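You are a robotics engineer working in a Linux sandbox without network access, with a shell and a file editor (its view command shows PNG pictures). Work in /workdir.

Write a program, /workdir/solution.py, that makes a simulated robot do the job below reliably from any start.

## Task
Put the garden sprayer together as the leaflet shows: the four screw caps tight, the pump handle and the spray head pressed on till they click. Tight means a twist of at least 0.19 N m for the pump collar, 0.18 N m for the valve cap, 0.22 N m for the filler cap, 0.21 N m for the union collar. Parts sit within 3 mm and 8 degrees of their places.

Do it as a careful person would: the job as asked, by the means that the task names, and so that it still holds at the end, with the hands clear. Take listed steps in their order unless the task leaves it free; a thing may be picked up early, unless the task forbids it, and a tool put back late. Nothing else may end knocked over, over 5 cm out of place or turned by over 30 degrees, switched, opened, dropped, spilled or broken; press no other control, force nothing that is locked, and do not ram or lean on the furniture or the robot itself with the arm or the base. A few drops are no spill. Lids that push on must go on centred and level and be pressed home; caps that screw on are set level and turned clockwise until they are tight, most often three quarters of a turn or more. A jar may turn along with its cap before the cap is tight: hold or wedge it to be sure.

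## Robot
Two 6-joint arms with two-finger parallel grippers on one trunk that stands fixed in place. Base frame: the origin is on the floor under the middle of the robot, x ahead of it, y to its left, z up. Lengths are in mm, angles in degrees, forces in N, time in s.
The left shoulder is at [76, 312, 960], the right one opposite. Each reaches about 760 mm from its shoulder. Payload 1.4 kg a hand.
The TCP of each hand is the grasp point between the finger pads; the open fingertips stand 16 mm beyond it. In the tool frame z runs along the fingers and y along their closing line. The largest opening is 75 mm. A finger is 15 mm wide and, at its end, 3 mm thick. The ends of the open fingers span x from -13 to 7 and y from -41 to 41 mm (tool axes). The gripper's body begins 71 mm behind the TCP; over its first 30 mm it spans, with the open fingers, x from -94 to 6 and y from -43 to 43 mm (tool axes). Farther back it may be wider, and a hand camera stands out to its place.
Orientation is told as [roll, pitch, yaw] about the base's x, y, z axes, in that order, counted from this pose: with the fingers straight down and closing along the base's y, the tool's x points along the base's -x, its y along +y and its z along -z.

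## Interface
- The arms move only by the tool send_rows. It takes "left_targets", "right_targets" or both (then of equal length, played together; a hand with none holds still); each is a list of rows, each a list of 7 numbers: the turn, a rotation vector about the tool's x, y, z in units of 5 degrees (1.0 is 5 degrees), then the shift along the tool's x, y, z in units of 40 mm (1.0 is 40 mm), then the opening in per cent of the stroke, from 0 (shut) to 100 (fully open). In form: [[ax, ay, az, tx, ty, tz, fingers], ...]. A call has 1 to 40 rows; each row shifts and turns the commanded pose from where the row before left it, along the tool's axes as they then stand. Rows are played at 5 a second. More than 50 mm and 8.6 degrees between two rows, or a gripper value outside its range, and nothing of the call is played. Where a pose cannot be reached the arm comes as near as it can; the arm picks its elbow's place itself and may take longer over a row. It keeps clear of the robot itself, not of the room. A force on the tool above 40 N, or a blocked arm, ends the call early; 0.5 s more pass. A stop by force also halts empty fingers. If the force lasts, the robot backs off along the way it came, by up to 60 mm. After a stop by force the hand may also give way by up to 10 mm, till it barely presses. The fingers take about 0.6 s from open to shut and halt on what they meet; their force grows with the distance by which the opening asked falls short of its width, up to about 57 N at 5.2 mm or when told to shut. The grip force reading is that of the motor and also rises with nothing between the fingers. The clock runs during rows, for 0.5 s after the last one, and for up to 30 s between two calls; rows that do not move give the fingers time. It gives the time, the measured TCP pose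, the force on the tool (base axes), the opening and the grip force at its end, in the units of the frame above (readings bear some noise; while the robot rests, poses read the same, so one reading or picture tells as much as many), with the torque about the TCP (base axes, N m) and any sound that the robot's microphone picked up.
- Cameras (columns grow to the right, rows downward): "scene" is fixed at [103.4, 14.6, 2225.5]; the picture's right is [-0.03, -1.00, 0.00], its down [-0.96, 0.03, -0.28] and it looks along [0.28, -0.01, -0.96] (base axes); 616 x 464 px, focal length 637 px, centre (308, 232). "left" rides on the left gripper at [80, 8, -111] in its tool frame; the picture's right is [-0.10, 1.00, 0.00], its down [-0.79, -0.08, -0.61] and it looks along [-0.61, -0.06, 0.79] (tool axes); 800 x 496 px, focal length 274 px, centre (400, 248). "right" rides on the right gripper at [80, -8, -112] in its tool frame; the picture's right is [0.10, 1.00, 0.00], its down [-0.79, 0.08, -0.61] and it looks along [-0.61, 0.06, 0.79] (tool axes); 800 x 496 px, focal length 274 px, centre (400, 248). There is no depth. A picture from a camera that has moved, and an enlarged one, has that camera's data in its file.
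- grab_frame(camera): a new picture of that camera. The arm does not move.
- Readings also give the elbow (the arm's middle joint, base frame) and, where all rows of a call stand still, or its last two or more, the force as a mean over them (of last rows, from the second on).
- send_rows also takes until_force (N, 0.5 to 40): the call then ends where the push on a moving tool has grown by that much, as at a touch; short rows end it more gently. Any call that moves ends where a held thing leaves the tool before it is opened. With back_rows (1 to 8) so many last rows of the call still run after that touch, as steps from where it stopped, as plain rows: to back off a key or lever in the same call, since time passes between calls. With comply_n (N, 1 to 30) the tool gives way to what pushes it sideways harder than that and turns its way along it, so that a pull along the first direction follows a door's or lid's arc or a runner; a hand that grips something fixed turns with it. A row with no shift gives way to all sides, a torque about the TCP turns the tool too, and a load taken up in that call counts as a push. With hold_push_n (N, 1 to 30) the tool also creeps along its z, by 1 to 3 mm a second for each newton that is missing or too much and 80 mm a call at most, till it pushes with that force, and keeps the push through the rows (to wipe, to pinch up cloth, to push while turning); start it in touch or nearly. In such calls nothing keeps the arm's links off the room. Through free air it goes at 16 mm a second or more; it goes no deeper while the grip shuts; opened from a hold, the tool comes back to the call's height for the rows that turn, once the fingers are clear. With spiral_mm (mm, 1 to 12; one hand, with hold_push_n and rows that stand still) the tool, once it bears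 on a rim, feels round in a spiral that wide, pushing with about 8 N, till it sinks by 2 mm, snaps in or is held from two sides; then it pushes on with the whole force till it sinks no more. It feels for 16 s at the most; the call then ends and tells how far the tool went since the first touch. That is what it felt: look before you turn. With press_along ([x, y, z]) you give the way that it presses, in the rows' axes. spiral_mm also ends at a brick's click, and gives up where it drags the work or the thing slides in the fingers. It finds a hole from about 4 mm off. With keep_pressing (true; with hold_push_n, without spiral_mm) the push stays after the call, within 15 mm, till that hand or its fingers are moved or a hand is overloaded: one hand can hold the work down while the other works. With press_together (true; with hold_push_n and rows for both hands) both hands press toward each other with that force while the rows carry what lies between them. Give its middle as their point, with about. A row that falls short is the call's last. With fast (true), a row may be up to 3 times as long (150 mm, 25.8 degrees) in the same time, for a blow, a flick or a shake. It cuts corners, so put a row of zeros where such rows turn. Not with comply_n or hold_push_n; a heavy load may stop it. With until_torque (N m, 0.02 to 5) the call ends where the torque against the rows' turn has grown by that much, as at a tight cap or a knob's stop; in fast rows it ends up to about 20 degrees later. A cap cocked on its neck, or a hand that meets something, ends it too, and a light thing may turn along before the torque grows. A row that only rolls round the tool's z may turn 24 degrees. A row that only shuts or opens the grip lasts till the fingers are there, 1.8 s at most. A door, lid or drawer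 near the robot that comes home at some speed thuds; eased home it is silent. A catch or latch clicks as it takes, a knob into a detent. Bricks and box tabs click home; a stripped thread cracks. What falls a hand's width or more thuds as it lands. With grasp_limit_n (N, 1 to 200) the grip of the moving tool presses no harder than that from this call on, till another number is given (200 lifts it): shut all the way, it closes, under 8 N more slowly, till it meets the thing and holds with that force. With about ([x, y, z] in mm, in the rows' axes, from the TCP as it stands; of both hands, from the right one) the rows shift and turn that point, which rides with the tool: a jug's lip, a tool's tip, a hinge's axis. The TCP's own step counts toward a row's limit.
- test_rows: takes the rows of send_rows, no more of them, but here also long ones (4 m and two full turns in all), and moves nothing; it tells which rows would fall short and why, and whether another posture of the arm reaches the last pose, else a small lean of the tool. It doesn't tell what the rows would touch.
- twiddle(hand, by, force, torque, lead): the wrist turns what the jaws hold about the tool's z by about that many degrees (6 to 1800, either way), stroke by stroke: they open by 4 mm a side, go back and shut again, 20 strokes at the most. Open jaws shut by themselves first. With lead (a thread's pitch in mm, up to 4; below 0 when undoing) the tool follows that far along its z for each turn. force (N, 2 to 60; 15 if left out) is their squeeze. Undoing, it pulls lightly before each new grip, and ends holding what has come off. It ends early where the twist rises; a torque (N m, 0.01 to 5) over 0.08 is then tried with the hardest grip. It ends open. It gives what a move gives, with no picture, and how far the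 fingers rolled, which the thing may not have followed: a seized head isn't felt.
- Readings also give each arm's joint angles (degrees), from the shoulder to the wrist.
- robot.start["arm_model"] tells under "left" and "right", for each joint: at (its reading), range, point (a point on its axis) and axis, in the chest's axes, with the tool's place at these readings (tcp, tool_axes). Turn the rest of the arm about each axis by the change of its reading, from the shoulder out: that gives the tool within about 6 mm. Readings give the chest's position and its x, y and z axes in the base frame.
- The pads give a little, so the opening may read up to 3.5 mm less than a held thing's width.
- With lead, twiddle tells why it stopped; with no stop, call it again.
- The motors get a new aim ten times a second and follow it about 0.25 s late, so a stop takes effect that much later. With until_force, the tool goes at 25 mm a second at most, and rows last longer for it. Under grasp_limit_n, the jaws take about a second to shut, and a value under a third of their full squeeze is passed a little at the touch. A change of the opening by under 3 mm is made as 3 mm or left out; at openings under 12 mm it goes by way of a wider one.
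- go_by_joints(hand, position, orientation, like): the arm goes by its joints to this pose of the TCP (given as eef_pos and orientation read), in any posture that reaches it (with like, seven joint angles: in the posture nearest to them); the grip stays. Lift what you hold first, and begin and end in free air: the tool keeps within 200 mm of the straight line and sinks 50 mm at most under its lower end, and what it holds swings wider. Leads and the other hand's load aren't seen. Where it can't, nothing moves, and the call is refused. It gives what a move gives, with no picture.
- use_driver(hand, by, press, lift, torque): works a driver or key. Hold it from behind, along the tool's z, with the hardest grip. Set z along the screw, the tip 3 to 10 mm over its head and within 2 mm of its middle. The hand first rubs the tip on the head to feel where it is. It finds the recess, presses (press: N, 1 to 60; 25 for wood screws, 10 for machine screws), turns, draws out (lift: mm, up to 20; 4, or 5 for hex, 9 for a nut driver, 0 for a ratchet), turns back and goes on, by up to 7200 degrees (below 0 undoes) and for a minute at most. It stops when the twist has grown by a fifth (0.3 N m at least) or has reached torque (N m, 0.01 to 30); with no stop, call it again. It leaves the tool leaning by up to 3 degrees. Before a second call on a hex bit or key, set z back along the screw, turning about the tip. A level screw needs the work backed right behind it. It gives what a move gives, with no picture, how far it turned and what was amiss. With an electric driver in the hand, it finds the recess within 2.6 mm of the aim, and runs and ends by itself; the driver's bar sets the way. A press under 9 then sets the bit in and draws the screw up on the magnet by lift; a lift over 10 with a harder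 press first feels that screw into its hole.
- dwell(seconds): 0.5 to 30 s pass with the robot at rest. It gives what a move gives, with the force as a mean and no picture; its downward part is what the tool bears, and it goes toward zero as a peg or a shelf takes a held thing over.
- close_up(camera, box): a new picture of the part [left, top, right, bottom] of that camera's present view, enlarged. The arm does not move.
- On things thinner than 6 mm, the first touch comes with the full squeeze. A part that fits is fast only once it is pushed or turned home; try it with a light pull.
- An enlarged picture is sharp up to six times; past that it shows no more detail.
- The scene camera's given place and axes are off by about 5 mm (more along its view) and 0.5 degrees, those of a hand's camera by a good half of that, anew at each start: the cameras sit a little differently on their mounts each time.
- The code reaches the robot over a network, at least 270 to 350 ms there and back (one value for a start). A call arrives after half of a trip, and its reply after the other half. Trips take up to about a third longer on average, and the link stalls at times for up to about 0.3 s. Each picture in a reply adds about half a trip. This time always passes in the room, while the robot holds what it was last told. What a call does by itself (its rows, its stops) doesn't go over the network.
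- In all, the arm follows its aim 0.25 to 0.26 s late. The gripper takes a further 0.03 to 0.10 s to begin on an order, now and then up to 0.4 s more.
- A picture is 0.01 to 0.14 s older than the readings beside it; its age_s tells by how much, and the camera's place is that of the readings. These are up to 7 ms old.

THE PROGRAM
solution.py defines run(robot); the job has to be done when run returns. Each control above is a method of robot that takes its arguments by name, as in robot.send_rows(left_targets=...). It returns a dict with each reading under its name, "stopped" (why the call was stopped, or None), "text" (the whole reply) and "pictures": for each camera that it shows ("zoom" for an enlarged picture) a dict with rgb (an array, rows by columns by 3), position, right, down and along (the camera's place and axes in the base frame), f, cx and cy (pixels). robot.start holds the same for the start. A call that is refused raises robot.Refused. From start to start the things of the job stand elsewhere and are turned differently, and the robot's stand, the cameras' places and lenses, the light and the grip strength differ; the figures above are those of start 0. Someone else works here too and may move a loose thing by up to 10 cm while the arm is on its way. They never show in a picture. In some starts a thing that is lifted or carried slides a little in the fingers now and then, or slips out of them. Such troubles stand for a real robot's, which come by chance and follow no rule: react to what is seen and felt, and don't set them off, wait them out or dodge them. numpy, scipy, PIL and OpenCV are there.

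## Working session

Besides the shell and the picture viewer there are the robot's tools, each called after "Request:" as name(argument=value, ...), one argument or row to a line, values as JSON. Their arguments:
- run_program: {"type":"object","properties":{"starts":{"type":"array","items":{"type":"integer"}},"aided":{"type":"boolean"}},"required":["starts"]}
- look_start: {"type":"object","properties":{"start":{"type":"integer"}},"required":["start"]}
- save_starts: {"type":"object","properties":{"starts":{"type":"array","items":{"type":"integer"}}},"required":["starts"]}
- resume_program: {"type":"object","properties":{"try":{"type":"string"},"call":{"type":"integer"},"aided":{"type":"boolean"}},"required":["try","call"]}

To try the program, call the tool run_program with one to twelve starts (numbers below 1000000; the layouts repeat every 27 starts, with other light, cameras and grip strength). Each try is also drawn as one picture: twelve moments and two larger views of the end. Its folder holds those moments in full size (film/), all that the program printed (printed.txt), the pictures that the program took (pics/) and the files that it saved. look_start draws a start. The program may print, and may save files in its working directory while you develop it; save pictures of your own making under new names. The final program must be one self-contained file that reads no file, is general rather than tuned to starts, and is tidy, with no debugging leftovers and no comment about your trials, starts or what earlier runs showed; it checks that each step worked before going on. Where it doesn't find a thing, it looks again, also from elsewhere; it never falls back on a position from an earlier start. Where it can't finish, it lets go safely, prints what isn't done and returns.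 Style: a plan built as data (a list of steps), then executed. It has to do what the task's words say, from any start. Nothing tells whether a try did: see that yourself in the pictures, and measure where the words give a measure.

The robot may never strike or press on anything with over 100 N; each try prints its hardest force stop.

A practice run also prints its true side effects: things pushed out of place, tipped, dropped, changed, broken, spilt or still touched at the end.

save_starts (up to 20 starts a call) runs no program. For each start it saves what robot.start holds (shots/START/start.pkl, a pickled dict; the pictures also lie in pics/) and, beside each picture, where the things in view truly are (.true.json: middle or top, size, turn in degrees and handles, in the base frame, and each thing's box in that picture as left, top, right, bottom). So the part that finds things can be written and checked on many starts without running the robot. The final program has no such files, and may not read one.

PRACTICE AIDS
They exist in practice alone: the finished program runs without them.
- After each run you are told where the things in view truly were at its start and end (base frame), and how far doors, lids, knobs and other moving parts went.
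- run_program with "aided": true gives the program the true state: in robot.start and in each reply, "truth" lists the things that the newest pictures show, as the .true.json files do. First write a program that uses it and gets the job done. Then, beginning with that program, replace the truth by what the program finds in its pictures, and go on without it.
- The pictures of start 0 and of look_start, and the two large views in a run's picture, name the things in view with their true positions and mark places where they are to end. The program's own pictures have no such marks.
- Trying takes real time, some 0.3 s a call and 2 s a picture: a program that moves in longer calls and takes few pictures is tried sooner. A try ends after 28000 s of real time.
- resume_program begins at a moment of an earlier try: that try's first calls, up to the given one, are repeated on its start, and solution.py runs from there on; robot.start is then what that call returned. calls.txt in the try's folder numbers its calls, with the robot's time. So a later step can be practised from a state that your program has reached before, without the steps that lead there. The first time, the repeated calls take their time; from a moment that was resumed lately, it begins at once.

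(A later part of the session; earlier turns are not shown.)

```bash
cd /workdir; cat src/g_arm.py
```

```text
from f_shapes import *
from hooks import log, draw, S  #D

# --------------------------------------------------------------------------------------
# One arm: its readings, its rows and its camera
# --------------------------------------------------------------------------------------


class Trouble(Exception):
    """A step did not go as it should."""


def camera_pose(picture):
    axes = np.column_stack([picture["right"], picture["down"], picture["along"]])
    return pose(picture["position"], Rotation.from_matrix(axes).as_matrix())


class Arm:
    """Poses given to an arm and told by it are true ones, in the bench's frame.

    Friction keeps each motor short of its aim by a band, on the side that it came from, the
    load adds a lag, and the link trails the motor by the gear's play. The arm keeps track of
    all three, and aims beyond the posture that is wanted.
    """

    BANDS = np.array([0.04, 0.11, 0.09, 0.66, 0.51, 0.50])
    BANDS_PER_LEAN = np.array([0, 0.0043, 0, 0, 0, 0])
    PLAY = np.array([0.12, 0.06, 0.02, 0.01, 0.075, 0.045])
    # Degrees for each N m by which the motors yield, and by which the links bend beyond them.
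    GIVE = np.array([0.11, 0.105, 0.145, 4.65, 4.65, 4.65])
    FLEX = np.array([0.04, 0.045, 0.07, 0.24, 0.24, 0.1])
    MOST_GIVE = 19.0

    def __init__(self, robot, side, bench):
        self.robot, self.side = robot, side
        start = robot.start
        self.chain = Chain(start["arm_model"][side], np.array(start["chest position"], float))
        self.read(start)
        self.angles = self.motors
        self.first_picture = start["pictures"][side]
        self.mount = inv(self.told) @ camera_pose(self.first_picture)
        self.calibration = Calibration(self.chain, self.mount, bench)
        self.aim, self.lag, self.unsure = self.angles.copy(), np.zeros(6), 9.0
        self.asked, self.adrift = STROKE, True
        self.load, self.in_hand, self.grasp, self.least_opening, self.way_out = None, np.eye(4), None, 0.0, None
        self.nudge = np.eye(4)

    def read(self, reply):
        def mine(name):
            return np.array(reply[f"{self.side}_{name}"], float)
        turn = Rotation.from_euler("xyz", mine("orientation"), degrees=True).as_matrix()
        self.told = pose(mine("eef_pos"), turn @ TOOL_DOWN)
        self.motors = self.chain.angles(self.told)
        self.opening = float(mine("gripper_width"))
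        self.joint_readings = mine("joint angles").tolist()
        self.force, self.moment = mine("contact_force"), mine("moment")
        self.sound = str(reply.get("heard", ""))

    # ---- where it is

    def tools(self, angles):
        return self.nudge @ self.calibration.camera(angles) @ inv(self.mount)

    @property
    def tool(self):
        return self.tools(self.angles)

    @property
    def camera(self):
        return self.tool @ self.mount

    def postures(self, tools):
        """Angles for an array of tool poses, and how far each is from the arm's limits."""
        flanges = inv(self.nudge) @ np.asarray(tools) @ self.mount @ inv(self.calibration.mount())
        return self.calibration.postures(flanges)

    def posture(self, tool):
        return self.postures(tool[None])[0][0]

    def locate(self, camera):
        """Takes the camera's pose as seen, for the moves near the present posture."""
        self.nudge = camera @ inv(self.calibration.camera(self.angles))
        if self.load:
            self.load.pose = self.tool @ self.in_hand

    def take(self, part, grasp):
        """Takes note of a part that the fingers have shut on, and so have centred or squashed."""
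        self.load, self.grasp, self.in_hand, part.state = part, grasp, inv(self.tool) @ part.pose, "held"
        self.in_hand[1, 3] -= apply(self.in_hand, grasp.point)[1]
        self.least_opening = self.opening - min(0.5 * self.opening, 8.0)
        if part.soft:
            line = self.in_hand[1, :3]
            part.solids[0].place = pose(rotation=np.eye(3) - (1 - (self.opening + 0.5) / grasp.width) * np.outer(line, line))

    def unload(self):
        self.load.solids[0].place = np.eye(4)
        self.load.lose()
        self.load = None

    def hold(self, place):
        """Takes the load's pose as seen."""
        self.load.pose, self.in_hand = place, inv(self.tool) @ place

    def link_balls(self, angles):
        """Balls that fill the links, for an array of postures."""
        joints = self.chain.frames(angles + self.calibration.values[:6])[0]
        joints = joints + self.calibration.values[6:9] - self.calibration.bench
        balls = [np.concatenate([joints[:, link] + share * (joints[:, link + 1] - joints[:, link]),
                                 np.full((len(joints), 1), radius)], 1)
                 for link, shares, radius in ((1, (0.3, 0.55, 0.8), 55), (2, np.linspace(0, 1, 7), 46), (3, (0.5,), 42))
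                 for share in shares]
        return np.stack(balls, 1)

    def balls(self, angles, opening):
        """Balls that fill the hand and the links, for an array of postures."""
        hand, tools = hand_balls(opening), self.tools(angles)
        centres = hand[:, :3] @ np.swapaxes(tools[:, :3, :3], 1, 2) + tools[:, None, :3, 3]
        hands = np.concatenate([centres, np.broadcast_to(hand[:, 3:], centres.shape[:2] + (1,))], 2)
        return np.concatenate([hands, self.link_balls(angles)], 1)

    def blinds(self, angles=None, opening=None):
        """The hand and the links, as things that hide others."""
        angles = self.angles if angles is None else angles
        links = self.link_balls(angles[None])[0, :, :3]
        tubes = [Lathe([(0, -35), (38, -35), (38, length + 35), (0, length + 35)], axis_pose(a, b - a))
                 for a, b in ((links[0], links[3]), (links[3], links[9]), (links[9], links[10]))
                 for length in [np.linalg.norm(b - a)]]
        solids = hand_solids(self.opening if opening is None else opening)
        return [Thing("hand", solids, self.tools(angles), crisp=False), Thing("links", tubes, crisp=False)]

    # ---- moving

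    def bands(self, angles):
        return self.BANDS + self.BANDS_PER_LEAN * max(angles[1], 0)

    def aims(self, postures, openings):
        """Aims that take the joints through the postures, with the fingers' openings.

        Also tells in which sense each joint moves last, and from where.
        """
        aims, widths, now, sense, origin = [self.aim], [], self.angles, np.zeros(6), self.angles
        for wanted, opening in zip(postures, openings):
            aim = aims[-1]
            if wanted is not None:
                moved = np.abs(wanted - now) > 0.02 + 0.15 * self.BANDS
                origin = np.where(moved & (np.sign(wanted - now) != sense), now, origin)
                sense, now = np.where(moved, np.sign(wanted - now), sense), np.where(moved, wanted, now)
                aim = now + self.lag + (self.bands(now) + self.PLAY) * sense
            distance, turn = gap(*self.chain.tool(np.array([aims[-1], aim])))
            count = 1 + int(max(distance / 42, turn / 7.5))
            aims += list(np.linspace(aims[-1], aim, count + 1)[1:])
            widths += [opening] * count
        return np.array(aims), widths, sense, origin

    def play(self, postures, openings=None, touching=False, **options):
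        """Moves through the postures; None holds still. Tells why it was stopped, if it was."""
        openings = [self.asked] * len(postures) if openings is None else openings
        aims, widths, sense, origin = self.aims(postures, openings)
        tools = self.chain.tool(aims)
        steps = np.linalg.inv(tools[:-1]) @ tools[1:]
        rows = np.column_stack([np.degrees(rotvec(steps[:, :3, :3])) / 5, steps[:, :3, 3] / 40,
                                100 * np.clip(np.array(widths) / STROKE, 0, 1)]).round(7)
        before = self.told
        for first in range(0, len(rows), 40):
            reply = self.robot.send_rows(**{self.side + "_targets": rows[first:first + 40].tolist()}, **options)
            self.read(reply)
            if self.load and ("snap" in self.sound or "click" in self.sound):
                self.load.clicked = True
            halted = reply["stopped"] or ("out of reach" in reply["text"] and "out of reach")
            if halted:
                if self.load:
                    self.read(self.robot.dwell(seconds=1.0))
                break
        self.angles = np.clip(origin, self.motors - self.PLAY, self.motors + self.PLAY)
        if self.load:
            self.load.pose = self.tool @ self.in_hand
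        self.aim, self.asked = aims[-1], widths[-1]
        strained = self.motors + self.lag - self.GIVE * self.torques()
        if touching and np.abs(self.aim - strained).max() > 6:
            log("AIM LOST", self.aim - strained)  #D
            halted = halted or "the arm has let go of its aim"
        if halted:
            self.aim, self.adrift = strained if touching else self.motors + self.lag, True
        elif not touching and sense.any():
            self.learn_lag(sense, gap(before, self.told)[0])
        if self.load and self.opening < self.least_opening:
            name = self.load.name
            self.unload()
            raise Trouble(f"the {name} has slipped out of the fingers")
        return halted

    def learn_lag(self, sense, distance):
        """Each move ends with some scatter, so the lag is averaged over those at one place.

        A stop resets the robot's commanded pose; the next free move shows where that lies.
        """
        behind, bands = self.aim - self.motors - self.lag, self.bands(self.motors)
        surplus = behind - np.where(sense, bands * sense, np.clip(behind, -bands, bands))
        if self.adrift or np.abs(surplus).max() > 1.5:
            self.aim, self.adrift = self.aim - surplus, True
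            return
        self.unsure += 0.03 + (distance / 60) ** 2 + 4 * (np.abs(surplus).max() > 0.8)
        gain = self.unsure / (self.unsure + 1)
        self.lag, self.unsure = np.clip(self.lag + gain * surplus, -1.2, 1.2), gain

    def resync(self):
        """Sets the robot's commanded pose anew, to where the arm is."""
        turn = Rotation.from_matrix(self.told[:3, :3] @ TOOL_DOWN).as_euler("xyz", degrees=True)
        aim = self.motors
        try:
            self.read(self.robot.go_by_joints(hand=self.side, position=self.told[:3, 3].tolist(),
                                              orientation=turn.tolist(), like=self.joint_readings))
        except self.robot.Refused as refusal:
            log("resync refused", refusal)  #D
            return
        self.aim, self.lag, self.unsure, self.adrift = aim, np.zeros(6), 9.0, False

    def line(self, tool, pace, start=None):
        """Postures along the straight line to a tool pose, pace mm apart at the most."""
        start = self.tool if start is None else start
        distance, turn = gap(start, tool)
        count = 1 + int(max(distance / pace, turn / min(6.0, pace / 2)))
        postures, slack = self.postures([blend(start, tool, (i + 1) / count) for i in range(count)])
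        if slack.min() < -0.5:
            raise Trouble(f"the {self.side} arm can't reach that far")
        return list(postures)

    def slide(self, tool, pace=10.0, **options):
        return self.play(self.line(tool, pace) + [None], **options)

    def approach(self, tool, run_up, point=None, within=0.8, tries=4):
        """Comes to a pose by a run-up, again and again till a point of it is near enough.

        The joints' friction is then alike each time, and the same when the move goes on.
        """
        point = tool[:3, 3] if point is None else point
        for _ in range(tries):
            start = shifted(tool, run_up)
            self.play(self.line(start, 7.0) + self.line(tool, 3.5, start) + [None])
            miss = apply(self.tool @ inv(tool), point) - point
            log("   approach", miss, gap(self.tool, tool)[1], self.aim - self.motors)  #D
            if np.linalg.norm(miss * [1, 1, 0.5]) < within:
                return

    def upright_at(self, spot, height):
        """The tool pose that puts the held part upright over a spot, with its foot at a height."""
        foot = self.load.pose[:3, 3]
        return shifted(turned(self.tool, swing(self.load.axis, UP), foot), [*spot[:2], height] - foot)

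    def hover(self, spot, height):
        self.approach(self.upright_at(spot, height), 9 * UP, spot + UP * height, 0.7)

    def wiggle(self, tool, radius):
        """Moves round a pose in a spiral, and back to it."""
        turns = np.linspace(0, 4 * np.pi, 25)
        radii = radius * np.interp(turns, [0, 2 * np.pi, 3.6 * np.pi, 4 * np.pi], [0.3, 0.8, 1, 0])
        tools = [shifted(tool, [r * np.cos(a), r * np.sin(a), 0]) for r, a in zip(radii, turns)]
        self.play(list(self.postures(tools)[0]) + [None], touching=True)

    def swing_round(self, start, spot, first, last, pitch=0.0):
        """Postures that turn the tool clockwise round a spot, from one angle to another."""
        angles = np.linspace(first, last, 2 + int(abs(last - first) / 6))
        return list(self.postures([shifted(turned(start, -np.radians(a) * UP, spot), -UP * pitch * a / 360)
                                   for a in angles[1:]])[0])

    def twist(self, spot):
        """The torque, in N m, that the hand meets against a clockwise turn round a spot."""
        return self.moment[2] + np.cross(self.tool[:3, 3] - spot, self.force)[2] / 1000

    def levers(self, point):
        """The joints' torques for each unit of force at a point of the hand, and of torque."""
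        points, axes, told = self.chain.frames(self.motors)
        return np.hstack([np.cross(axes, apply(told @ inv(self.tool), point) - points) / 1000, axes])

    def torques(self):
        return self.levers(self.tool[:3, 3]) @ [*self.force, *self.moment]

    def press(self, most, lowest):
        """Pushes the held part down ever harder, till it clicks or is at the lowest height, and eases off."""
        start, steer, part = self.tool, np.zeros(6), self.load
        for force in np.arange(2, most + 1):
            if self.bear(start, steer, force, 0.3):
                return
            if part.clicked or part.pose[2, 3] < lowest or np.abs(self.aim - self.motors).max() > self.MOST_GIVE:
                break
        for force in min(force, self.force[2]) * np.array([0.65, 0.35, 0.1, 0]):
            if self.bear(start, steer, max(force, 0), 0.0):
                return

    def bear(self, start, steer, force, sink):
        """Loads the joints for a force straight down, and steers against lean and sideways push."""
        tool = pose([*start[:2, 3] + steer[:2], min(self.tool[2, 3], start[2, 3]) - sink], rot(steer[3:]) @ start[:3, :3])
        torques = force * self.levers(self.load.pose[:3, 3])[:, 2]
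        halted = self.play([self.posture(tool) - (self.GIVE + self.FLEX) * torques, None], touching=True)
        self.angles = self.motors + self.FLEX * self.torques()
        self.load.pose = self.tool @ self.in_hand
        steer[:2] += 0.15 * (self.force[:2] - np.clip(self.force[:2], -1.5, 1.5))
        steer[3:] += 0.4 * twist_between(self.tool, start)[3:]
        log("  bear", force, self.load.pose[:3, 3], np.degrees(swing(self.load.axis, UP))[:2], self.force, self.aim - self.motors, self.load.clicked)  #D
        return halted or np.linalg.norm((self.tool - start)[:2, 3]) > 8

    def grip(self, opening, **options):
        return self.play([None] * 2, [opening] * 2, **options)

    # ---- looking

    def look(self, point=None, field=None, others=()):
        """A view: the whole picture, or one that shows field mm (its height) round a point."""
        if point is None:
            picture = self.robot.grab_frame(camera=self.side)["pictures"][self.side]
        else:
            whole = View(self.first_picture, self.camera)
            middle, depth = whole.project(point)
            size = whole.size * np.clip(field * whole.f / depth / whole.size[1], 1 / 6, 1)
            corner = np.clip(middle - size / 2, 0, whole.size - size)
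            frame = [int(v) for v in (*corner, *(corner + size))]
            picture = self.robot.close_up(camera=self.side, box=frame)["pictures"]["zoom"]
        view = View(picture, self.camera, self.blinds() + list(others))
        for blind in view.blinds:
            eye = apply(inv(blind.pose), view.eye[None])
            blind.solids = [solid for solid in blind.solids if solid.distance(eye)[0] > 15]
        return view
```

```bash
cd /workdir; cat src/l_steps.py src/m_plan.py
```

```text
from k_skill import *

# --------------------------------------------------------------------------------------
# The kinds of step. Heights are those of a part's foot above the floor.
# --------------------------------------------------------------------------------------


class Insert:
    """Sets a part into or onto a neck, down to its seat.

    On the way it passes gates: heights at which it must be in line with a guide (a fitted part)
    or else with the neck. It is let go at its seat, or at the height of release if there is one.
    A tight part is pushed to its seat with a force.
    """

    def __init__(self, part, neck, seat, gates, release=None, above=None, yaw=0.0, force=0):
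        self.part, self.neck, self.seat, self.gates, self.yaw = part, neck, seat, gates, yaw
        self.release, self.above, self.force = release or seat, above or gates[0][0], force

    def __str__(self):
        return f"fit the {self.part}"

    def done(self, part):
        return part.state == "fitted"

    def seated(self, part):
        off = part.pose[:3, 3] - on_neck(self.neck, self.seat)
        slack = 2.5 if part.name == "spring" or self.force or off[2] < -1.5 else 1.0
        return (np.hypot(*off[:2]) < 2.2 * slack and -13 < off[2] < 1.4 * slack
                and angle_between(part.axis, UP) < 3.5 * slack)

    def do(self, hands, part):
        hands.find(part)
        if part.amiss or not self.seated(part):
            part.amiss = False
            self.bring(hands, part)
        if part.state == "loose" and self.seated(part):
            part.home = pose(on_neck(self.neck, self.seat)) @ spun(yaw_of(part.pose))[0]
            sunk = self.seat - part.pose[2, 3]
            part.pose = shifted(part.home, -UP * sunk * (sunk > 1.5))
            part.state, part.known = "fitted", True

    def bring(self, hands, part):
        cell, planner, rise = hands.cell, hands.planner, self.above - self.release + 12
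        starts = planner.starts(part)
        goals = [Site(cell, part, pose(on_neck(self.neck, self.release)) @ spun(self.yaw + turn)[0], rise + 5, abs(turn) / 300)
                 for turn in ([0] if part.round else sorted(range(-150, 181, 30), key=abs))]
        plan = planner.best(part, [(start, goal) for goal in goals for start in starts])
        if plan is None:
            plan = planner.staging(part, starts, goals)
            if plan is None:
                part.lose()
                raise Trouble(f"the {part.name} can't be grasped")
            hands.pick(part, *plan[:2])
            return hands.lay_down(plan[2])
        grasp, pick, put = plan
        arm = put.arm
        hands.pick(part, grasp, pick)
        cell.travel(arm, shifted(put.tool, UP * rise))
        cell.orient(arm)
        tools = [shifted(put.tool, shift) for shift in (UP * (rise - 9), UP * rise, 0 * UP, put.back)]
        hands.post_watcher(arm, tools, part, tools[0] @ arm.in_hand, self.gates[-1][0])
        spot = self.lower(hands, arm)
        if self.force:
            self.push_on(hands, arm)
        else:
            arm.slide(arm.upright_at(spot, self.lowest(cell, arm, spot)), 4.0, touching=True)
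        arm.way_out = put
        hands.withdraw(arm)
        part.state = "loose"
        if not self.force:
            part.pose = shifted(part.pose, UP * (self.seat - part.pose[2, 3]))
        hands.measure(part)

    def push_on(self, hands, arm):
        arm.grip(0, grasp_limit_n=200)
        for force in self.force + np.array([0, 2, 4]):
            arm.press(force, self.seat + 1)
            hands.sight(arm)
            if arm.load.pose[2, 3] < self.seat + 3:
                return
        raise Trouble(f"the {self.part} doesn't slide on")

    def spot(self, cell, guide):
        """What the part is to be centred on: the top of a guide, or else the neck."""
        if guide is None:
            return on_neck(self.neck, 0)
        return apply(cell.parts[guide].pose, UP * cell.parts[guide].height) * [1, 1, 0]

    def lowest(self, cell, arm, spot):
        """The height at which to let the part go, as it sits in the hand."""
        for height in self.release + np.array([-0.3, 1, 2.5, 4]):
            postures, slack = arm.postures(arm.upright_at(spot, height)[None])
            if slack[0] > 1 and cell.clearance(arm, postures, without=[arm.load], alone=True)[0] > -0.5:
                return height
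        raise Trouble(f"the {self.part} sits badly in the hand")

    def lower(self, hands, arm):
        """Takes the held part down through its gates."""
        cell, part = hands.cell, arm.load
        hands.sight(arm, cell.parts.get(self.gates[0][1]), 1.5)
        for _ in range(4):
            self.lowest(cell, arm, on_neck(self.neck, 0))
            self.line_up(hands, arm)
            if all(self.pass_gate(hands, arm, *gate) for gate in self.gates):
                return self.spot(cell, self.gates[-1][1])
            arm.slide(shifted(arm.tool, UP * (self.above + 6 - part.pose[2, 3])), 5.0)
        raise Trouble(f"the {self.part} doesn't go in")

    def line_up(self, hands, arm):
        cell, guide = hands.cell, self.gates[0][1]
        for _ in range(4):
            arm.hover(self.spot(cell, guide), self.above + 3)
            hands.sight(arm, cell.parts.get(guide))
            miss = np.linalg.norm((arm.load.pose[:3, 3] - self.spot(cell, guide))[:2])
            if miss < 0.9 and angle_between(arm.load.axis, UP) < 1.3:
                return

    def pass_gate(self, hands, arm, height, guide):
        part, spot = arm.load, self.spot(hands.cell, guide)
        if part.pose[2, 3] > height + 12:
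            arm.hover(spot, height + 3)
        depth = max(height - 5, self.seat - 1)
        tool = arm.upright_at(spot, depth)
        arm.slide(tool, 2.5, touching=True)
        for radius in (2.0, 3.2, None):
            hands.sight(arm)
            lean = angle_between(part.axis, UP)
            if part.pose[2, 3] < height - 0.4 * (height - depth) and lean < 3:
                return True
            log(" blocked at", height)  #D
            if radius is None or lean > 4:
                return False
            arm.wiggle(tool, radius)


class Fasten:
    """A step that makes a part fast which has been set on its neck."""

    def __init__(self, part, neck, home):
        self.part, self.neck, self.home = part, neck, home

    def done(self, part):
        return part.state == "fitted" and part.fast

    def attend(self, hands, part, stop, turn):
        """Brings the arms to where one can take the part and turn it, and the other can watch."""
        cell, arm = hands.cell, stop.arm
        tools = [turned(stop.tool, np.radians(angle) * UP, on_neck(self.neck, 0))
                 for angle in np.linspace(0, turn, 2 + int(abs(turn) / 20))] + [shifted(stop.tool, stop.back)]
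        cell.park(cell.other(arm))
        cell.travel(arm, tools[-1], opening=stop.opening)
        hands.post_watcher(arm, tools, part, part.pose, part.pose[2, 3] - 4)


class Screw(Fasten):
    """Turns a cap clockwise, stroke by stroke, till it is tight at its home height."""

    PITCH, STOPPING_TORQUE, SLIPPING_TORQUE, FRICTION = 3.0, 0.25, 0.55, 0.55

    def __str__(self):
        return f"screw the {self.part} tight"

    def do(self, hands, part):
        part.pose = pose(on_neck(self.neck, part.pose[2, 3]))
        plan = hands.planner.best(part, [[Site(hands.cell, part, shifted(part.pose, UP * (self.home - part.pose[2, 3])), 12)]],
                                  most_lean=61, stroking=True)
        if plan is None:
            raise Trouble(f"there is no room to turn the {self.part}")
        grasp, stop = plan
        stop = stop._replace(tool=shifted(stop.tool, UP * (part.pose[2, 3] - self.home)))
        log("screw", part.name, stop.arm.side, grasp.label, stop.sweep, stop.arm.posture(stop.tool))  #D
        self.attend(hands, part, stop, -stop.sweep)
        hands.reach(part, stop)
        part.known = False
        self.tighten(hands, part, stop._replace(tool=shifted(stop.tool, -UP * stop.tool[2, 3] + UP * grasp.first[2, 3])))
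        hands.withdraw(stop.arm)
        part.pose = part.home = pose(on_neck(self.neck, self.home))
        part.fast = part.known = True

    def tighten(self, hands, part, stop):
        """The stop's tool is that for a cap with its foot on the floor."""
        squeeze = self.SLIPPING_TORQUE / (2 * self.FRICTION * part.radius / 1000)
        start, total, jams, twists_ = part.home[2, 3], 0.0, 0, [0.1]
        for count in range(60):
            press = 0.5 if part.pose[2, 3] < start - 1.0 else 2.0 + total / 400
            turn, twist = self.stroke(hands, part, stop, squeeze, 0, stop.sweep, press)
            hard = twist - np.median(twists_) > 0.25
            total, jams, twists_ = total + turn, (jams + 1) * hard, twists_ + [twist] * (not hard)
            above = self.follow(hands, part, -turn, hard or count % 3 == 0) - self.home
            if hard and above < 0.9 or jams > 1 and above < 2.5:
                return
            if above < 0.4:
                squeeze *= 1.1
            if jams > 2:
                self.turn_back(hands, part, stop, 1.3 * squeeze, start)
                raise Trouble(f"the {self.part} binds on its thread")
            if total > 700 and part.pose[2, 3] > start - 0.7:
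                part.state, part.amiss = "loose", True
                break
        raise Trouble(f"the {self.part} doesn't take its thread")

    def follow(self, hands, part, turn, look):
        """The cap's height after an anticlockwise turn: by the thread's pitch, or by a look at it."""
        height = np.clip(part.pose[2, 3] + self.PITCH * turn / 360, self.home, part.home[2, 3] + 1)
        part.pose = pose(on_neck(self.neck, height))
        if look:
            fit = hands.watch(part, [(part, twists(part.centre, [0.5, 0.5, 1.2], [0.7, 0.7, 0]))])
            log("  cap", fit.support(part), part.pose[:3, 3] - on_neck(self.neck, 0), angle_between(part.axis, UP))  #D
            if fit.support(part)[0] < 0.3:
                hands.measure(part)
            part.pose = pose(on_neck(self.neck, part.pose[2, 3] if fit.shows(part) else height))
        return part.pose[2, 3]

    def turn_back(self, hands, part, stop, squeeze, start):
        """Unscrews the cap to where its thread begins, and leaves it there."""
        for _ in range(2 + int(360 * (start - part.pose[2, 3]) / self.PITCH / stop.sweep)):
            self.stroke(hands, part, stop, squeeze, stop.sweep, 0, 0.0)
            self.follow(hands, part, stop.sweep, True)

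    def stroke(self, hands, part, stop, squeeze, first, last, press):
        """Turns the cap with one grip, and a little on if the torque rises. Tells the turn and the torque."""
        arm, spot = stop.arm, on_neck(self.neck, 0)
        start = shifted(stop.tool, UP * part.pose[2, 3])
        pressed = shifted(start, -UP * press)
        if first:
            arm.play(arm.swing_round(start, spot, 0, first) + [None])
        hands.close(arm, part, 2 * part.radius, squeeze)
        limit = dict(until_torque=self.STOPPING_TORQUE) if last > first else {}
        halted = arm.play(arm.swing_round(pressed, spot, first, last, self.PITCH), touching=True, **limit)
        turn, twist = -np.degrees(twist_between(start, arm.tool)[5]), min(arm.twist(spot), 0.2)
        log(" stroke", turn, bool(halted), arm.twist(spot), arm.force)  #D
        if halted and turn < stop.sweep - 14:
            arm.play(arm.swing_round(pressed, spot, turn, turn + 14, self.PITCH) + [None], touching=True)
            turn, twist = -np.degrees(twist_between(start, arm.tool)[5]), arm.twist(spot)
            log("   more", turn, twist, arm.force)  #D
        back = arm.swing_round(start, spot, turn, 0)
        arm.play([None] * 2 + back + [None], [stop.opening] * (len(back) + 3))
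        return turn, twist


class Press(Fasten):
    """Turns a part to its heading, if it has one, and presses it on till it clicks."""

    MOST_FORCE = 25

    def __init__(self, part, neck, home, yaw=None):
        super().__init__(part, neck, home)
        self.yaw = yaw

    def __str__(self):
        return f"press the {self.part} on"

    def turn_left(self, part):
        return 0.0 if self.yaw is None else wrap(self.yaw - yaw_of(part.pose))

    def plan(self, hands, part):
        """A grasp and a stop, and how far the part can be turned with them."""
        wanted, spot = self.turn_left(part), on_neck(self.neck, 0)
        low = shifted(part.pose, UP * (self.home - part.pose[2, 3]))
        for lean, turn in ((lean, wanted / share) for lean in (51, 71) for share in (1, 2, 3, 5)):
            sites = [Site(hands.cell, part, turned(low, np.radians(angle) * UP, spot), 12)
                     for angle in np.linspace(0, turn, 1 + int(np.ceil(abs(turn) / 25)))]
            plan = hands.planner.best(part, [sites], most_lean=lean)
            if plan:
                first = plan[1]._replace(tool=part.pose @ inv(low) @ plan[1].tool)
                return plan[0], first, plan[-1], turn
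        raise Trouble(f"there is no room to press the {self.part}")

    def do(self, hands, part):
        part.pose = pose(on_neck(self.neck, part.pose[2, 3])) @ spun(yaw_of(part.pose))[0]
        grasp, stop, last, turn = self.plan(hands, part)
        arm, spot = stop.arm, on_neck(self.neck, 0)
        log("press", part.name, arm.side, grasp.label, turn, arm.posture(stop.tool))  #D
        self.attend(hands, part, stop, turn)
        hands.take(part, grasp, stop, squeeze=200)
        for _ in range(3):
            arm.play(arm.swing_round(arm.tool, spot, 0, -turn) + [None], touching=True)
            arm.way_out = last
            hands.sight(arm)
            turn = self.turn_left(part)
            if not 2 < abs(turn) < 15:
                break
        if abs(turn) < 4 and not part.clicked:
            arm.press(self.MOST_FORCE, self.home - 9)
        hands.withdraw(arm)
        part.state = "loose"
        hands.measure(part)
        part.state, part.known = "fitted", True
        part.clicked &= part.pose[2, 3] < self.home + 2.5
        part.fast = part.clicked and abs(self.turn_left(part)) < 5.5
from l_steps import *

# --------------------------------------------------------------------------------------
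# The plan, in the leaflet's order
# --------------------------------------------------------------------------------------

PLAN = [
    Insert("sieve", "filler", 818.8, [(853.0, None)]),
    Insert("seal", "pump", 852.0, [(855.0, None)]),
    Insert("pin", "valve", 840.2, [(855.0, None)], release=843.0),
    Insert("dip tube", "union", 769.3, [(855.0, None)]),
    Insert("spring", "valve", 846.2, [(888.2, "pin")], release=857.0),
    Insert("barrel", "pump", 780.3, [(864.0, "seal"), (852.0, None)]),
    Insert("riser", "union", 858.4, [(868.4, "dip tube")]),
    Insert("rod", "pump", 784.3, [(873.0, "barrel")]),
    Insert("bush", "pump", 865.1, [(924.3, "rod"), (873.0, "barrel")]),
    Insert("filler cap", "filler", 851.2, [(861.8, "sieve")]),
    Screw("filler cap", "filler", 842.4),
    Insert("valve cap", "valve", 853.0, [(866.2, "pin")], above=888.2),
    Screw("valve cap", "valve", 844.3),
    Insert("union collar", "union", 852.9, [(892.3, "riser"), (868.4, "riser")], above=920.7),
    Screw("union collar", "union", 843.8),
    Insert("pump collar", "pump", 852.9, [(885.3, "rod"), (873.2, "barrel")], above=924.3),
    Screw("pump collar", "pump", 844.0),
    Insert("head", "union", 910.0, [(920.7, "riser")], yaw=-90.0, force=12),
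    Press("head", "union", 902.8, yaw=-90.0),
    Insert("handle", "pump", 909.8, [(924.3, "rod")]),
    Press("handle", "pump", 908.4),
]
TRIES, KNOCKS = 9, 3


def left_to_do(hands):
    return [step for step in PLAN if not step.done(hands.cell.parts[step.part])]


def clear_hands(hands):
    for arm in hands.cell.arms:
        for _ in range(3):
            try:
                hands.free_hand(arm)
                break
            except Trouble as trouble:
                print(trouble)


def carry_out(hands):
    """Does the first step that isn't done, again and again, till none is left or one keeps failing."""
    tries = dict.fromkeys(PLAN, 0)
    while left_to_do(hands):
        step = left_to_do(hands)[0]
        tries[step] += 1
        if tries[step] > TRIES or hands.cell.knocks > KNOCKS or any(arm.load for arm in hands.cell.arms):
            return
        S["hook"](hands, step)  #D
        try:
            step.do(hands, hands.cell.parts[step.part])
        except Trouble as trouble:
            print(f"{step}: {trouble}")
            log("TROUBLE", step, ":", trouble)  #D
            clear_hands(hands)


def run(robot):
    try:
        hands = Hands(robot)
        for step in PLAN:
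            if isinstance(step, Insert):
                part = hands.cell.parts[step.part]
                part.home, part.clear_height = pose(on_neck(step.neck, step.seat)), step.above
        hands.prepare()
    except Trouble as trouble:
        print(f"Nothing is done: {trouble}")
        return
    carry_out(hands)
    for arm in hands.cell.arms:
        try:
            hands.cell.park(arm)
        except Trouble as trouble:
            print(trouble)
    left = left_to_do(hands)
    print("Not done: " + "; ".join(map(str, left)) if left else "The sprayer is put together.")
```

```bash
cd /workdir; cat src/h_cell.py src/k_skill.py
```

```text
from g_arm import *
from scipy.spatial.distance import cdist
from hooks import log, draw  #D

# --------------------------------------------------------------------------------------
# The workcell: both arms at the bench, the room that they have, and what they see
# --------------------------------------------------------------------------------------


def search(views, things, ways, members, others=(), count=4000):
    """Finds things from far off. The members (the views, or the things) move in the given ways."""
    random = np.random.default_rng(0)
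    cameras_move = views[0] in members
    edges = [[Edges(view, thing, list(things) + list(others), 14 if cameras_move else 9)
              for thing in things if thing.crisp] for view in views]
    edges = [(view, group) for view, group in zip(views, edges) if sum(map(len, group))]
    centre = members[0].pose[:3, 3]
    guesses = random.normal(size=(count, ways.shape[1])) * 1.1
    for blur, keep, jitter in ((7, 60, 0.25), (3.5, 20, 0.1), (2, 2, 0)):
        moves = moves_of((-1 if cameras_move else 1) * guesses @ ways.T, centre)
        scores = sum(likeness(view, group, moves, blur) / len(edges) for view, group in edges)
        best = guesses[np.argsort(0.002 * np.sum(guesses ** 2, 1) - scores)[:keep]]
        guesses = np.vstack([best] + [best + jitter * random.normal(size=best.shape) * random.random((keep, 1))
                                      for _ in range(1500 // keep)])
    move = moves_of(best[:1] @ ways.T, centre)[0]
    for member in members:
        member.pose = move @ member.pose


def find_bench(robot):
    """Where the tank stands in the base frame, from the scene camera."""
    picture = robot.start["pictures"]["scene"]
    for _ in range(3):
        best = 0.0, None
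        for x, y in ((x, y) for y in (-70, 60, -200, 190) for x in (540, 440, 640)):
            things = make_bench()
            view = View(picture, shifted(camera_pose(picture), [-x, -y, 0]))
            search([view], things, twists(view.eye, [40, 50, 0], 0), [view])
            fit = Fit([view], things, [([view], twists(view.eye, 10, 0.5))], (12, 6), step=4)
            best = max(best, (fit.support()[0], view), key=lambda found: found[0])
            if best[0] > 0.7:
                break
        if best[0] > 0.35:
            centre = np.array([0, 0, TANK_TOP])
            return (apply(camera_pose(picture) @ inv(best[1].pose), centre) - centre) * [1, 1, 0]
        picture = robot.grab_frame(camera="scene")["pictures"]["scene"]
    raise Trouble("the sprayer's bench isn't in sight")


class Cell:
    APART = 30.0

    def __init__(self, robot):
        origin = find_bench(robot)
        self.bench = make_bench()
        self.surroundings = make_surroundings(origin)
        self.parts = {name: Part(name) for name in OUTLINES}
        self.arms = [Arm(robot, side, origin) for side in ("left", "right")]
        self.unseen = Thing("unseen", [block((-260, 200), (-480, 480), (TABLE, 905))], crisp=False)
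        self.random, self.wary, self.knocks = np.random.default_rng(1), True, 0

    def other(self, arm):
        return self.arms[arm is self.arms[0]]

    def things(self, *without):
        return self.bench + [p for p in self.parts.values() if p.state != "lost" and p not in without]

    # ---- room to move

    def clearance(self, arm, postures, opening=None, load=None, without=(), alone=False, enough=25.0):
        """The room that an arm has in each of the postures, with a load (part, pose in the hand)."""
        postures = np.atleast_2d(postures)
        balls = arm.balls(postures, arm.opening if opening is None else opening)
        if load:
            skin = apply(load[1], load[0].skin[::1 + len(load[0].skin) // 150])
            tools = arm.tools(postures)
            skin = skin @ np.swapaxes(tools[:, :3, :3], 1, 2) + tools[:, None, :3, 3]
            balls = np.concatenate([np.pad(skin, ((0, 0), (0, 0), (0, 1))), balls], 1)
            without = (*without, load[0])
        centres, radii = balls[..., :3].reshape(-1, 3), balls[..., 3].ravel()
        room = radii + enough
        unseen = [self.unseen] * self.wary
        for thing in self.things(*without) + unseen:
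            room = np.minimum(room, thing.distance(centres, radii + enough))
        hand = np.tile(np.arange(balls.shape[1]) < balls.shape[1] - 11, len(balls))
        room[hand] = np.minimum(room[hand], self.surroundings.distance(centres[hand], radii[hand] + enough))
        room = room - radii
        if not alone:
            other = self.other(arm)
            theirs = other.balls(other.angles[None], other.opening)[0]
            near = np.nonzero(cdist(centres, theirs[-60:, :3]).min(1) < 190)[0]
            apart = (cdist(centres[near], theirs[:, :3]) - theirs[:, 3]).min(1) - radii[near]
            room[near] = np.minimum(room[near], apart - self.APART)
        return room.reshape(len(postures), -1).min(1)

    def between(self, arm, a, b, pace):
        """Postures from a to b along a straight line of the joints, pace mm apart at the most."""
        tools = arm.chain.tool(np.linspace(a, b, 9))
        length = sum(max(distance, 3 * turn) for distance, turn in map(gap, tools, tools[1:]))
        return np.linspace(a, b, 2 + int(length / pace))[1:]

    def route(self, arm, goal, margin):
        """Corners of a way through free air to a posture, or None."""
        load = (arm.load, arm.in_hand) if arm.load else None
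        ends = np.array([arm.angles, goal])
        at_ends = self.clearance(arm, ends, load=load, enough=margin + 1)

        def free(a, b):
            way = self.between(arm, a, b, 12.0)
            away = np.abs(way[:, None] - ends).max(2)
            needed = np.minimum(margin, np.min(at_ends - 1 + 0.8 * away, axis=1))
            return all((self.clearance(arm, way[i::3], load=load, enough=margin + 1) >= needed[i::3]).all()
                       for i in range(min(3, len(way))))

        if free(*ends):
            return [goal]
        trees = [[[ends[0]]], [[goal]]]
        low, high = arm.chain.limits[:, 0] + 6, arm.chain.limits[:, 1] - 6
        low[2] = 12
        for attempt in range(400):
            grown, facing = trees[attempt % 2], trees[1 - attempt % 2]
            stem = grown[self.random.integers(len(grown))] if attempt > 20 else grown[0]
            shift = self.random.normal(size=3) * 40 + UP * self.random.uniform(0, 120)
            tip = arm.posture(shifted(arm.tools(stem[-1]), shift))
            tip += self.random.random() * (ends[1 - attempt % 2] - tip) * 0.4 * (attempt % 4 > 1)
            tip = np.clip(tip + self.random.normal(size=6) * min(attempt, 60) / 4, low, high)
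            if not free(stem[-1], tip):
                continue
            grown.append(stem + [tip])
            for branch in sorted(facing, key=lambda way: np.abs(way[-1] - tip).max())[:2]:
                if free(tip, branch[-1]):
                    corners = (grown[-1] + branch[::-1])[::-1 if attempt % 2 else 1]
                    for i in range(len(corners) - 2, 0, -1):
                        if free(corners[i - 1], corners[i + 1]):
                            del corners[i]
                    return corners[1:]
        return None

    def travel(self, arm, tool, margin=15.0, opening=None):
        """Moves an arm through free air to a pose; the fingers go to the opening at its end."""
        arm.nudge = np.eye(4)
        for _ in range(3):
            if arm.adrift:
                arm.resync()
            corners = self.route(arm, arm.posture(tool), margin)
            if corners is None:
                raise Trouble(f"the {arm.side} arm has no free way")
            postures = []
            for a, b in zip([arm.angles] + corners, corners):
                count = len(self.between(arm, a, b, 18.0 if arm.load else 26.0)) + 1
                shares = (1 - np.cos(np.linspace(0, np.pi, count + 1)[1:])) / 2
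                postures += list(a + shares[:, None] * (b - a)) + [b]
            openings = [arm.asked] * (len(postures) - 1) + [arm.asked if opening is None else opening] * 2
            stopped = arm.play(postures + [None], openings)
            log("travel", arm.side, len(corners), len(postures), np.round(gap(arm.tool, tool), 2), stopped)  #D
            if not stopped and gap(arm.tool, tool)[0] < 10:
                return
            if "force on the tool" in str(stopped):
                self.knocks += 1
                break
        raise Trouble(f"the {arm.side} arm doesn't get where it should")

    def park(self, arm):
        """Takes an arm out of the way, to above its own base."""
        home = np.array([15.0 if arm.side == "left" else -15.0, -5, 100, 60, 0, 0])
        if np.abs(arm.angles - home).max() > 10:
            self.travel(arm, arm.tools(home))

    # ---- seeing

    def viewpoint(self, arm, target, cost, room=25.0, keep_off=None, sights=None, raised=0.42):
        """A tool pose from which the arm's camera sees the target, with the least cost.

        The cost is a function of the directions of sight, the distances and the postures.
        """
        count, random = 3000, self.random
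        bearing, dip = random.uniform(-np.pi, np.pi, count), np.radians(random.uniform(5, 85, count))
        sight = np.column_stack([np.cos(dip) * np.cos(bearing), np.cos(dip) * np.sin(bearing), -np.sin(dip)])
        side = np.column_stack([-np.sin(bearing), np.cos(bearing), 0 * dip])
        cameras = np.stack([side, np.cross(sight, side), sight], -1)
        cameras = (cameras @ rot(np.outer(random.uniform(-0.9, 0.9, count), UP))
                   @ rot(np.column_stack([random.uniform(-0.12, 0.12, count) - raised, random.uniform(-0.3, 0.3, count), 0 * dip])))
        distance = random.uniform(220, 400, count)
        tools = np.tile(np.eye(4), (count, 1, 1))
        tools[:, :3, :3], tools[:, :3, 3] = cameras, target - sight * distance[:, None]
        tools = tools @ inv(arm.mount)
        postures, slack = arm.postures(tools)
        costs = cost(sight, distance, postures) + np.abs(postures - arm.angles).max(1) / 300
        sights = np.array([target]) if sights is None else sights
        hiding = self.things() + self.other(arm).blinds() if keep_off is None else keep_off[1]
        best = 0.0, None
        for batch in np.array_split([i for i in np.argsort(costs) if slack[i] > 8][:400], 20):
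            if not len(batch):
                break
            for i in batch[self.clearance(arm, postures[batch], alone=keep_off is not None, enough=room + 1) > room]:
                if keep_off and self.nearest(arm, postures[i], keep_off[0]) < room + self.APART:
                    continue
                eye = (tools[i] @ arm.mount)[:3, 3]
                near = sights + (12 if keep_off is None else 2) * unit(eye - sights)
                seen = 1 - np.any([thing.hides(eye, near) for thing in hiding], axis=0).mean()
                best = max(best, (seen - costs[i] / 4 + 100, tools[i]), key=lambda found: found[0])
                if best[0] >= 101 - costs[i] / 4:
                    return best[1]
        if best[1] is None:
            raise Trouble(f"the {arm.side} arm has no place to look from")
        return best[1]

    def nearest(self, arm, posture, balls):
        mine = arm.balls(posture[None], arm.opening)[0]
        return (cdist(mine[:, :3], balls[:, :3]) - balls[:, 3] - mine[:, 3:]).min()

    def landmarks(self):
        return self.bench + [p for p in self.parts.values() if p.state == "fitted" and p.known]

    def fit(self, views, freedoms, reaches, sought=()):
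        """Fits to the landmarks, which have some play, and to the sought things."""
        marks = [thing for thing in self.landmarks() if thing not in sought]
        poses = [thing.pose for thing in marks]
        plays = [([t for t in self.bench if t.name not in ("tank", "necks")], twists(UP * BOARD, [0.7, 0.7, 0], [0, 0, 0.3]))]
        plays += [([part], part.play()) for part in marks[len(self.bench):]]
        shown = marks + list(sought)
        fit = Fit(views, shown, freedoms + plays, reaches, [t for t in self.things() if t not in shown])
        for thing, before in zip(marks, poses):
            thing.pose = before
        return fit

    def orient(self, arm):
        """Finds where an arm is by a whole picture, if that shows enough of the bench."""
        view = arm.look(others=self.other(arm).blinds())
        ways, expected = arm.calibration.doubt(arm.angles), view.pose
        fit = self.fit([view], [([view], ways)], (8, 3, 1.5))
        if fit.support()[0] < 0.55 and fit.support()[1] > 60:
            view.pose = expected
            ways = np.hstack([ways, twists(view.eye, 5, 0.7)])
            search([view], self.bench, ways, [view])
            fit = self.fit([view], [([view], arm.calibration.doubt(arm.angles) * 2)], (6, 3, 1.5))
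        log("  orient", arm.side, fit.support(), gap(expected, view.pose), "tank", fit.support(self.bench[0]), fit.support(self.bench[1]))  #D
        draw(fit)  #D
        if fit.support()[0] > 0.45:
            arm.calibration.learn(arm.angles, view.pose, fit.knowledge(view))
            arm.locate(view.pose)

    def observe(self, shots, sought):
        """Takes pictures and finds the cameras in them, then each sought part, then all at once.

        A shot is an arm, a point and the field round it; a sought part comes with its ways.
        """
        arms = [arm for arm, _, _ in shots]
        views = [arm.look(point, field, self.other(arm).blinds()) for arm, point, field in shots]
        cameras = [([view] + [arm.load] * bool(arm.load), twists(view.eye, 0.7, 0.15)) for arm, view in zip(arms, views)]
        self.fit(views, cameras, (2.5, 1.2))
        for part, ways in sought:
            others = self.things(part)
            moves = ways[:3] + np.cross(ways[3:].T, apply(part.pose, part.skin[::20])[:, None]).transpose(0, 2, 1)
            reach = 2.5 * np.linalg.norm(moves, ord=2, axis=(1, 2)).max()
            if reach > 4:
                search(views, [part], ways, [part], others, 3000)
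            Fit(views, [part], [([part], ways * min(1.0, 4 / reach))], (min(reach, 3.5), 1.5), others)
        fit = self.fit(views, cameras + [([part], ways) for part, ways in sought], (1.2, 0.8), [p for p, _ in sought])
        for arm, view in zip(arms, views):
            place = arm.load and arm.load.pose
            arm.locate(view.pose)
            if arm.load:
                arm.hold(place)
        draw(fit)  #D
        return fit

    def calibrate(self, arm):
        """Finds the camera on the hand by the fingers, and the arm at the bench by a few views."""
        middle, seen, views = np.array([20.0, 0, 830]), [], []
        for attempt in range(9):
            def cost(sight, distance, postures):
                novelty = sum(np.exp(-np.sum((postures - old)[:, 3:] ** 2, 1) / 2500) for old in seen)
                return novelty + np.abs(sight[:, 2] + 0.75) + np.abs(distance - 330) / 300 + np.maximum(0.4 - sight[:, 0], 0)
            room = 25 if seen else 45
            self.travel(arm, self.viewpoint(arm, middle, cost, room), room - 5, STROKE)
            if not arm.calibration.mount_sights:
                self.find_fingers(arm)
            view = arm.look(middle, 420, self.other(arm).blinds())
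            ways = arm.calibration.doubt(arm.angles)
            search([view], self.bench, ways, [view])
            Fit([view], self.bench, [([view], ways / 2)], (8, 4))
            fit = Fit([view], self.bench, [([view], ways)], (2, 1.2))
            log("calibrate", arm.side, fit.support(), np.round(gap(view.pose, arm.camera), 2))  #D
            draw(fit)  #D
            if fit.support()[0] > 0.5:
                arm.calibration.learn(arm.angles, view.pose, fit.knowledge(view))
                seen.append(arm.angles)
                views.append(view)
            if len(seen) >= 3 and arm.calibration.mount_sights:
                log(arm.calibration.values)  #D
                return views
        raise Trouble(f"the {arm.side} hand's camera doesn't find the bench")

    def scan(self, arm, target, field, earlier):
        """A view of a place on the bench, from elsewhere than the earlier views."""
        def cost(sight, distance, postures):
            sameness = sum(np.exp(12 * (sight @ unit(target - view.eye) - 1)) for view in earlier)
            return sameness / 1.5 + np.abs(sight[:, 2] + 0.82) + np.abs(distance - 290) / 300
        self.travel(arm, self.viewpoint(arm, target, cost, raised=0.25), opening=STROKE)
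        self.orient(arm)
        return arm.look(target, field, self.other(arm).blinds())

    def find_fingers(self, arm):
        view = arm.look(apply(arm.tool, [0, 0, -15]), 110)
        view.blinds, fingers = [], finger_outline(arm.opening)
        for shift in [np.zeros(3), *(4 * self.random.normal(size=(20, 3)))]:
            view.pose = shifted(arm.calibration.given_mount, shift)
            fit = Fit([view], [fingers], [([view], twists(view.eye, 3.0, 0.3))], (7, 3, 1.5, 0.8), step=3)
            log("fingers", fit.support(), view.eye - arm.calibration.given_mount[:3, 3])  #D
            if fit.support()[0] > 0.85:
                knowledge, scatter = fit.knowledge(view), np.array([0.7] * 3 + [0.005] * 3) ** 2
                arm.calibration.learn_mount(view.pose, np.linalg.solve(np.eye(6) + knowledge * scatter, knowledge))
                arm.mount = view.pose
                return
from j_grasp import *
from hooks import S  #D

# --------------------------------------------------------------------------------------
# Taking, carrying and watching parts
# --------------------------------------------------------------------------------------


def on_neck(neck, height):
    return np.array([*NECKS[neck], height])


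def yaw_of(place):
    return float(np.degrees(np.arctan2(place[1, 0], place[0, 0])))


class Hands:
    def __init__(self, robot):
        self.cell = Cell(robot)
        self.finder = Finder(self.cell)
        self.planner = Planner(self.cell, self.finder.ground)

    def prepare(self):
        cell, views = self.cell, []
        for arm in cell.arms:
            cell.park(arm)
        for arm in cell.arms:
            views += cell.calibrate(arm)
            cell.park(arm)
        self.finder.search(self.finder.lost(), views)

    def find(self, part):
        if part.state == "lost":
            self.finder.search([part])
        if part.state == "lost":
            raise Trouble(f"the {part.name} isn't found")

    # ---- holding

    def reach(self, part, stop):
        """Brings the open fingers round a part, looking at it before and after. Tells the tool's pose."""
        cell, arm = self.cell, stop.arm
        hold, expected = inv(part.pose) @ stop.tool, part.pose
        cell.travel(arm, shifted(stop.tool, stop.back), opening=stop.opening)
        cell.orient(arm)
        heading = 0.0 if part.round and abs(part.axis[2]) > 0.99 else 0.7
        for spread in (3.0, 1.0):
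            before = part.pose
            ways = (part.play() if part.state == "fitted" and part.round else
                    twists(part.centre, [spread, spread, 0.7], [0.3, 0.3, heading * spread]))
            fit = cell.observe([(arm, part.centre, 2.6 * part.size + 25)], [(part, ways)])
            log("  look", part.name, fit.support(part), part.pose[:3, 3] - before[:3, 3], gap(before, part.pose)[1], "nudge", gap(arm.nudge @ arm.tool, arm.tool))  #D
            if not fit.shows(part) or np.linalg.norm(part.centre - apply(expected, part.middle)) > 7:
                part.pose = before
                if spread > 1 and not part.trusted:
                    part.lose()
                    raise Trouble(f"the {part.name} isn't where it was")
            if spread > 1:
                arm.way_out = stop
                arm.approach(part.pose @ hold, 10 * unit(stop.back), within=1.2, tries=2)
        if gap(arm.tool, part.pose @ hold)[0] > 1.4:
            arm.approach(part.pose @ hold, 10 * unit(stop.back), within=1.2, tries=3)
        log("  at grasp", twist_between(part.pose @ hold, arm.tool) * [1, 1, 1, 57, 57, 57])  #D
        part.trusted = False
        return part.pose @ hold

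    def close(self, arm, part, width, squeeze):
        """Shuts the fingers on a part. The soft seal gives way to about half its width."""
        least, most = (0.3 * width, width) if part.soft else (width - 4.5, width + 1.5)
        arm.grip(0, grasp_limit_n=12 if part.soft else squeeze)
        log("  gripped", arm.opening, "of", width)  #D
        if not max(least, 1.5) < arm.opening < most:
            part.lose()
            raise Trouble(f"the fingers don't hold the {part.name}")

    def take(self, part, grasp, stop, squeeze=30):
        arm = stop.arm
        self.reach(part, stop)
        self.close(arm, part, grasp.width, squeeze)
        arm.take(part, grasp)

    def pick(self, part, grasp, stop):
        arm, part.pose = stop.arm, stop.site.place
        log(part.name, arm.side, grasp.label, stop.cost, stop.site.rise, arm.posture(stop.tool))  #D
        self.cell.park(self.cell.other(arm))
        self.take(part, grasp, stop)
        arm.way_out = None
        if arm.slide(shifted(arm.tool, UP * stop.site.rise), 6.0):
            arm.way_out = stop
            self.withdraw(arm)
            part.lose()
            raise Trouble(f"the {part.name} doesn't come free")

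    def withdraw(self, arm):
        """Opens the fingers and takes them away from the place where they are."""
        stop, arm.way_out = arm.way_out, None
        if arm.load:
            arm.unload()
        arm.grip(stop.opening)
        arm.slide(shifted(arm.tool, stop.back), 7.0)

    def slips(self, arm, scale):
        """The ways in which a held part may have moved in the fingers."""
        pads = apply(arm.tool, [0, 0, 8])
        return twists(pads, np.array([1.5, 0.4, 1.5]) * scale, np.array([1.2, 3, 1.2]) * scale, arm.tool)

    def lay_down(self, stop):
        """Puts the held part on the board; it is then looked for anew."""
        cell, arm, part = self.cell, stop.arm, stop.arm.load
        cell.travel(arm, shifted(stop.tool, UP * stop.site.rise))
        cell.orient(arm)
        before = arm.in_hand
        if not cell.observe([(arm, part.centre, 2.6 * part.size + 25)], [(part, self.slips(arm, 1.5))]).shows(part):
            arm.hold(arm.tool @ before)
        balls = hand_balls(arm.opening)
        lowest = min(apply(stop.tool @ arm.in_hand, part.skin)[:, 2].min(),
                     np.min(apply(stop.tool, balls[:, :3])[:, 2] - balls[:, 3]) - 1)
        arm.approach(shifted(stop.tool, UP * (BOARD + 0.3 - lowest)), 9 * UP, within=1.5, tries=2)
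        arm.way_out = stop
        self.withdraw(arm)

    def free_hand(self, arm):
        """After a step has gone wrong, leaves the hand empty and in free air."""
        if arm.way_out:
            self.withdraw(arm)
        elif arm.load:
            part, foot = arm.load, arm.load.pose[:3, 3]
            if part.near_home():
                arm.slide(shifted(arm.tool, UP * max(part.clear_height + 10 - foot[2], 0)), 5.0)
            self.lay_down(self.planner.put_down(arm))

    # ---- watching

    def post_watcher(self, arm, tools, part, place, height):
        """Takes the other arm to where it sees a part from the side, and its neck at a height.

        The working arm is to go through the tool poses; at the first, the part is at the place.
        """
        cell, watcher = self.cell, self.cell.other(arm)
        postures = arm.postures(np.array(tools))[0]
        busy = arm.balls(postures, STROKE).reshape(-1, 4)
        across = unit(np.cross(UP, place[:3, 3] - (tools[0] @ arm.mount)[:3, 3]))

        def cost(sight, distance, postures):
            return 1.2 * (1 - np.abs(sight @ across)) + np.abs(sight[:, 2] + 0.4) + distance / 600

        hiding = cell.things(part) + arm.blinds(postures[0], arm.opening)
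        ring = (part.radius + 3) * spun(YAWS[::3])[:, :3, 0] + [*place[:2, 3], height + 4]
        sights = np.vstack([apply(place, part.outposts[:24]), ring])
        cell.travel(watcher, cell.viewpoint(watcher, sights.mean(0), cost, keep_off=(busy, hiding), sights=sights))
        cell.orient(watcher)

    def watch(self, part, sought):
        """Looks with both cameras at a part on or over its neck."""
        low, high = part.home[:3, 3] * [1, 1, 0] + 835 * UP, apply(part.pose, UP * part.height)
        field = max(105.0, np.linalg.norm(high - low) + 30)
        return self.cell.observe([(arm, (low + high) / 2, field) for arm in self.cell.arms], sought)

    def sight(self, arm, guide=None, scale=0.5):
        """Finds the held part, and the guide that it is to go onto."""
        part = arm.load
        for scale in (scale, 2.0, 4.0):
            before, sought = arm.in_hand, [(part, self.slips(arm, scale))]
            if guide:
                guide.pose = guide.home
                sought.append((guide, 1.3 * guide.play()))
            fit = self.watch(part, sought)
            log("  sight", fit.support(part), guide and fit.support(guide), "off", part.pose[:3, 3] - part.home[:3, 3] * [1, 1, 0], "guide", guide and (apply(guide.pose, UP * guide.height) - guide.home[:3, 3])[:2], "lean", np.degrees(swing(part.axis, UP))[:2], "F", arm.force, "hand", apply(arm.in_hand, [0, 0, 0]))  #D
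            if fit.shows(part):
                if guide and fit.support(guide)[0] < 0.3 and fit.support(guide)[1] > 30:
                    guide.lose()
                    raise Trouble(f"the {guide.name} isn't in its place")
                return
            arm.hold(arm.tool @ before)
        raise Trouble(f"the {part.name} isn't seen in the hand")

    def measure(self, part):
        """Finds a part that has been let go on its neck."""
        expected = part.pose
        for scale in (1.0, 2.5):
            part.pose = expected
            ways = twists(part.centre, np.array([1, 1, 2.5]) * scale, np.array([2, 2, 0 if part.round else 3]) * scale)
            fit = self.watch(part, [(part, ways)])
            log("  measure", part.name, fit.support(part), part.pose[:3, 3] - part.home[:3, 3] * [1, 1, 0], angle_between(part.axis, UP), yaw_of(part.pose))  #D
            if fit.shows(part):
                return
        part.pose = expected
        part.lose()
        raise Trouble(f"the {part.name} isn't seen on its neck")
```

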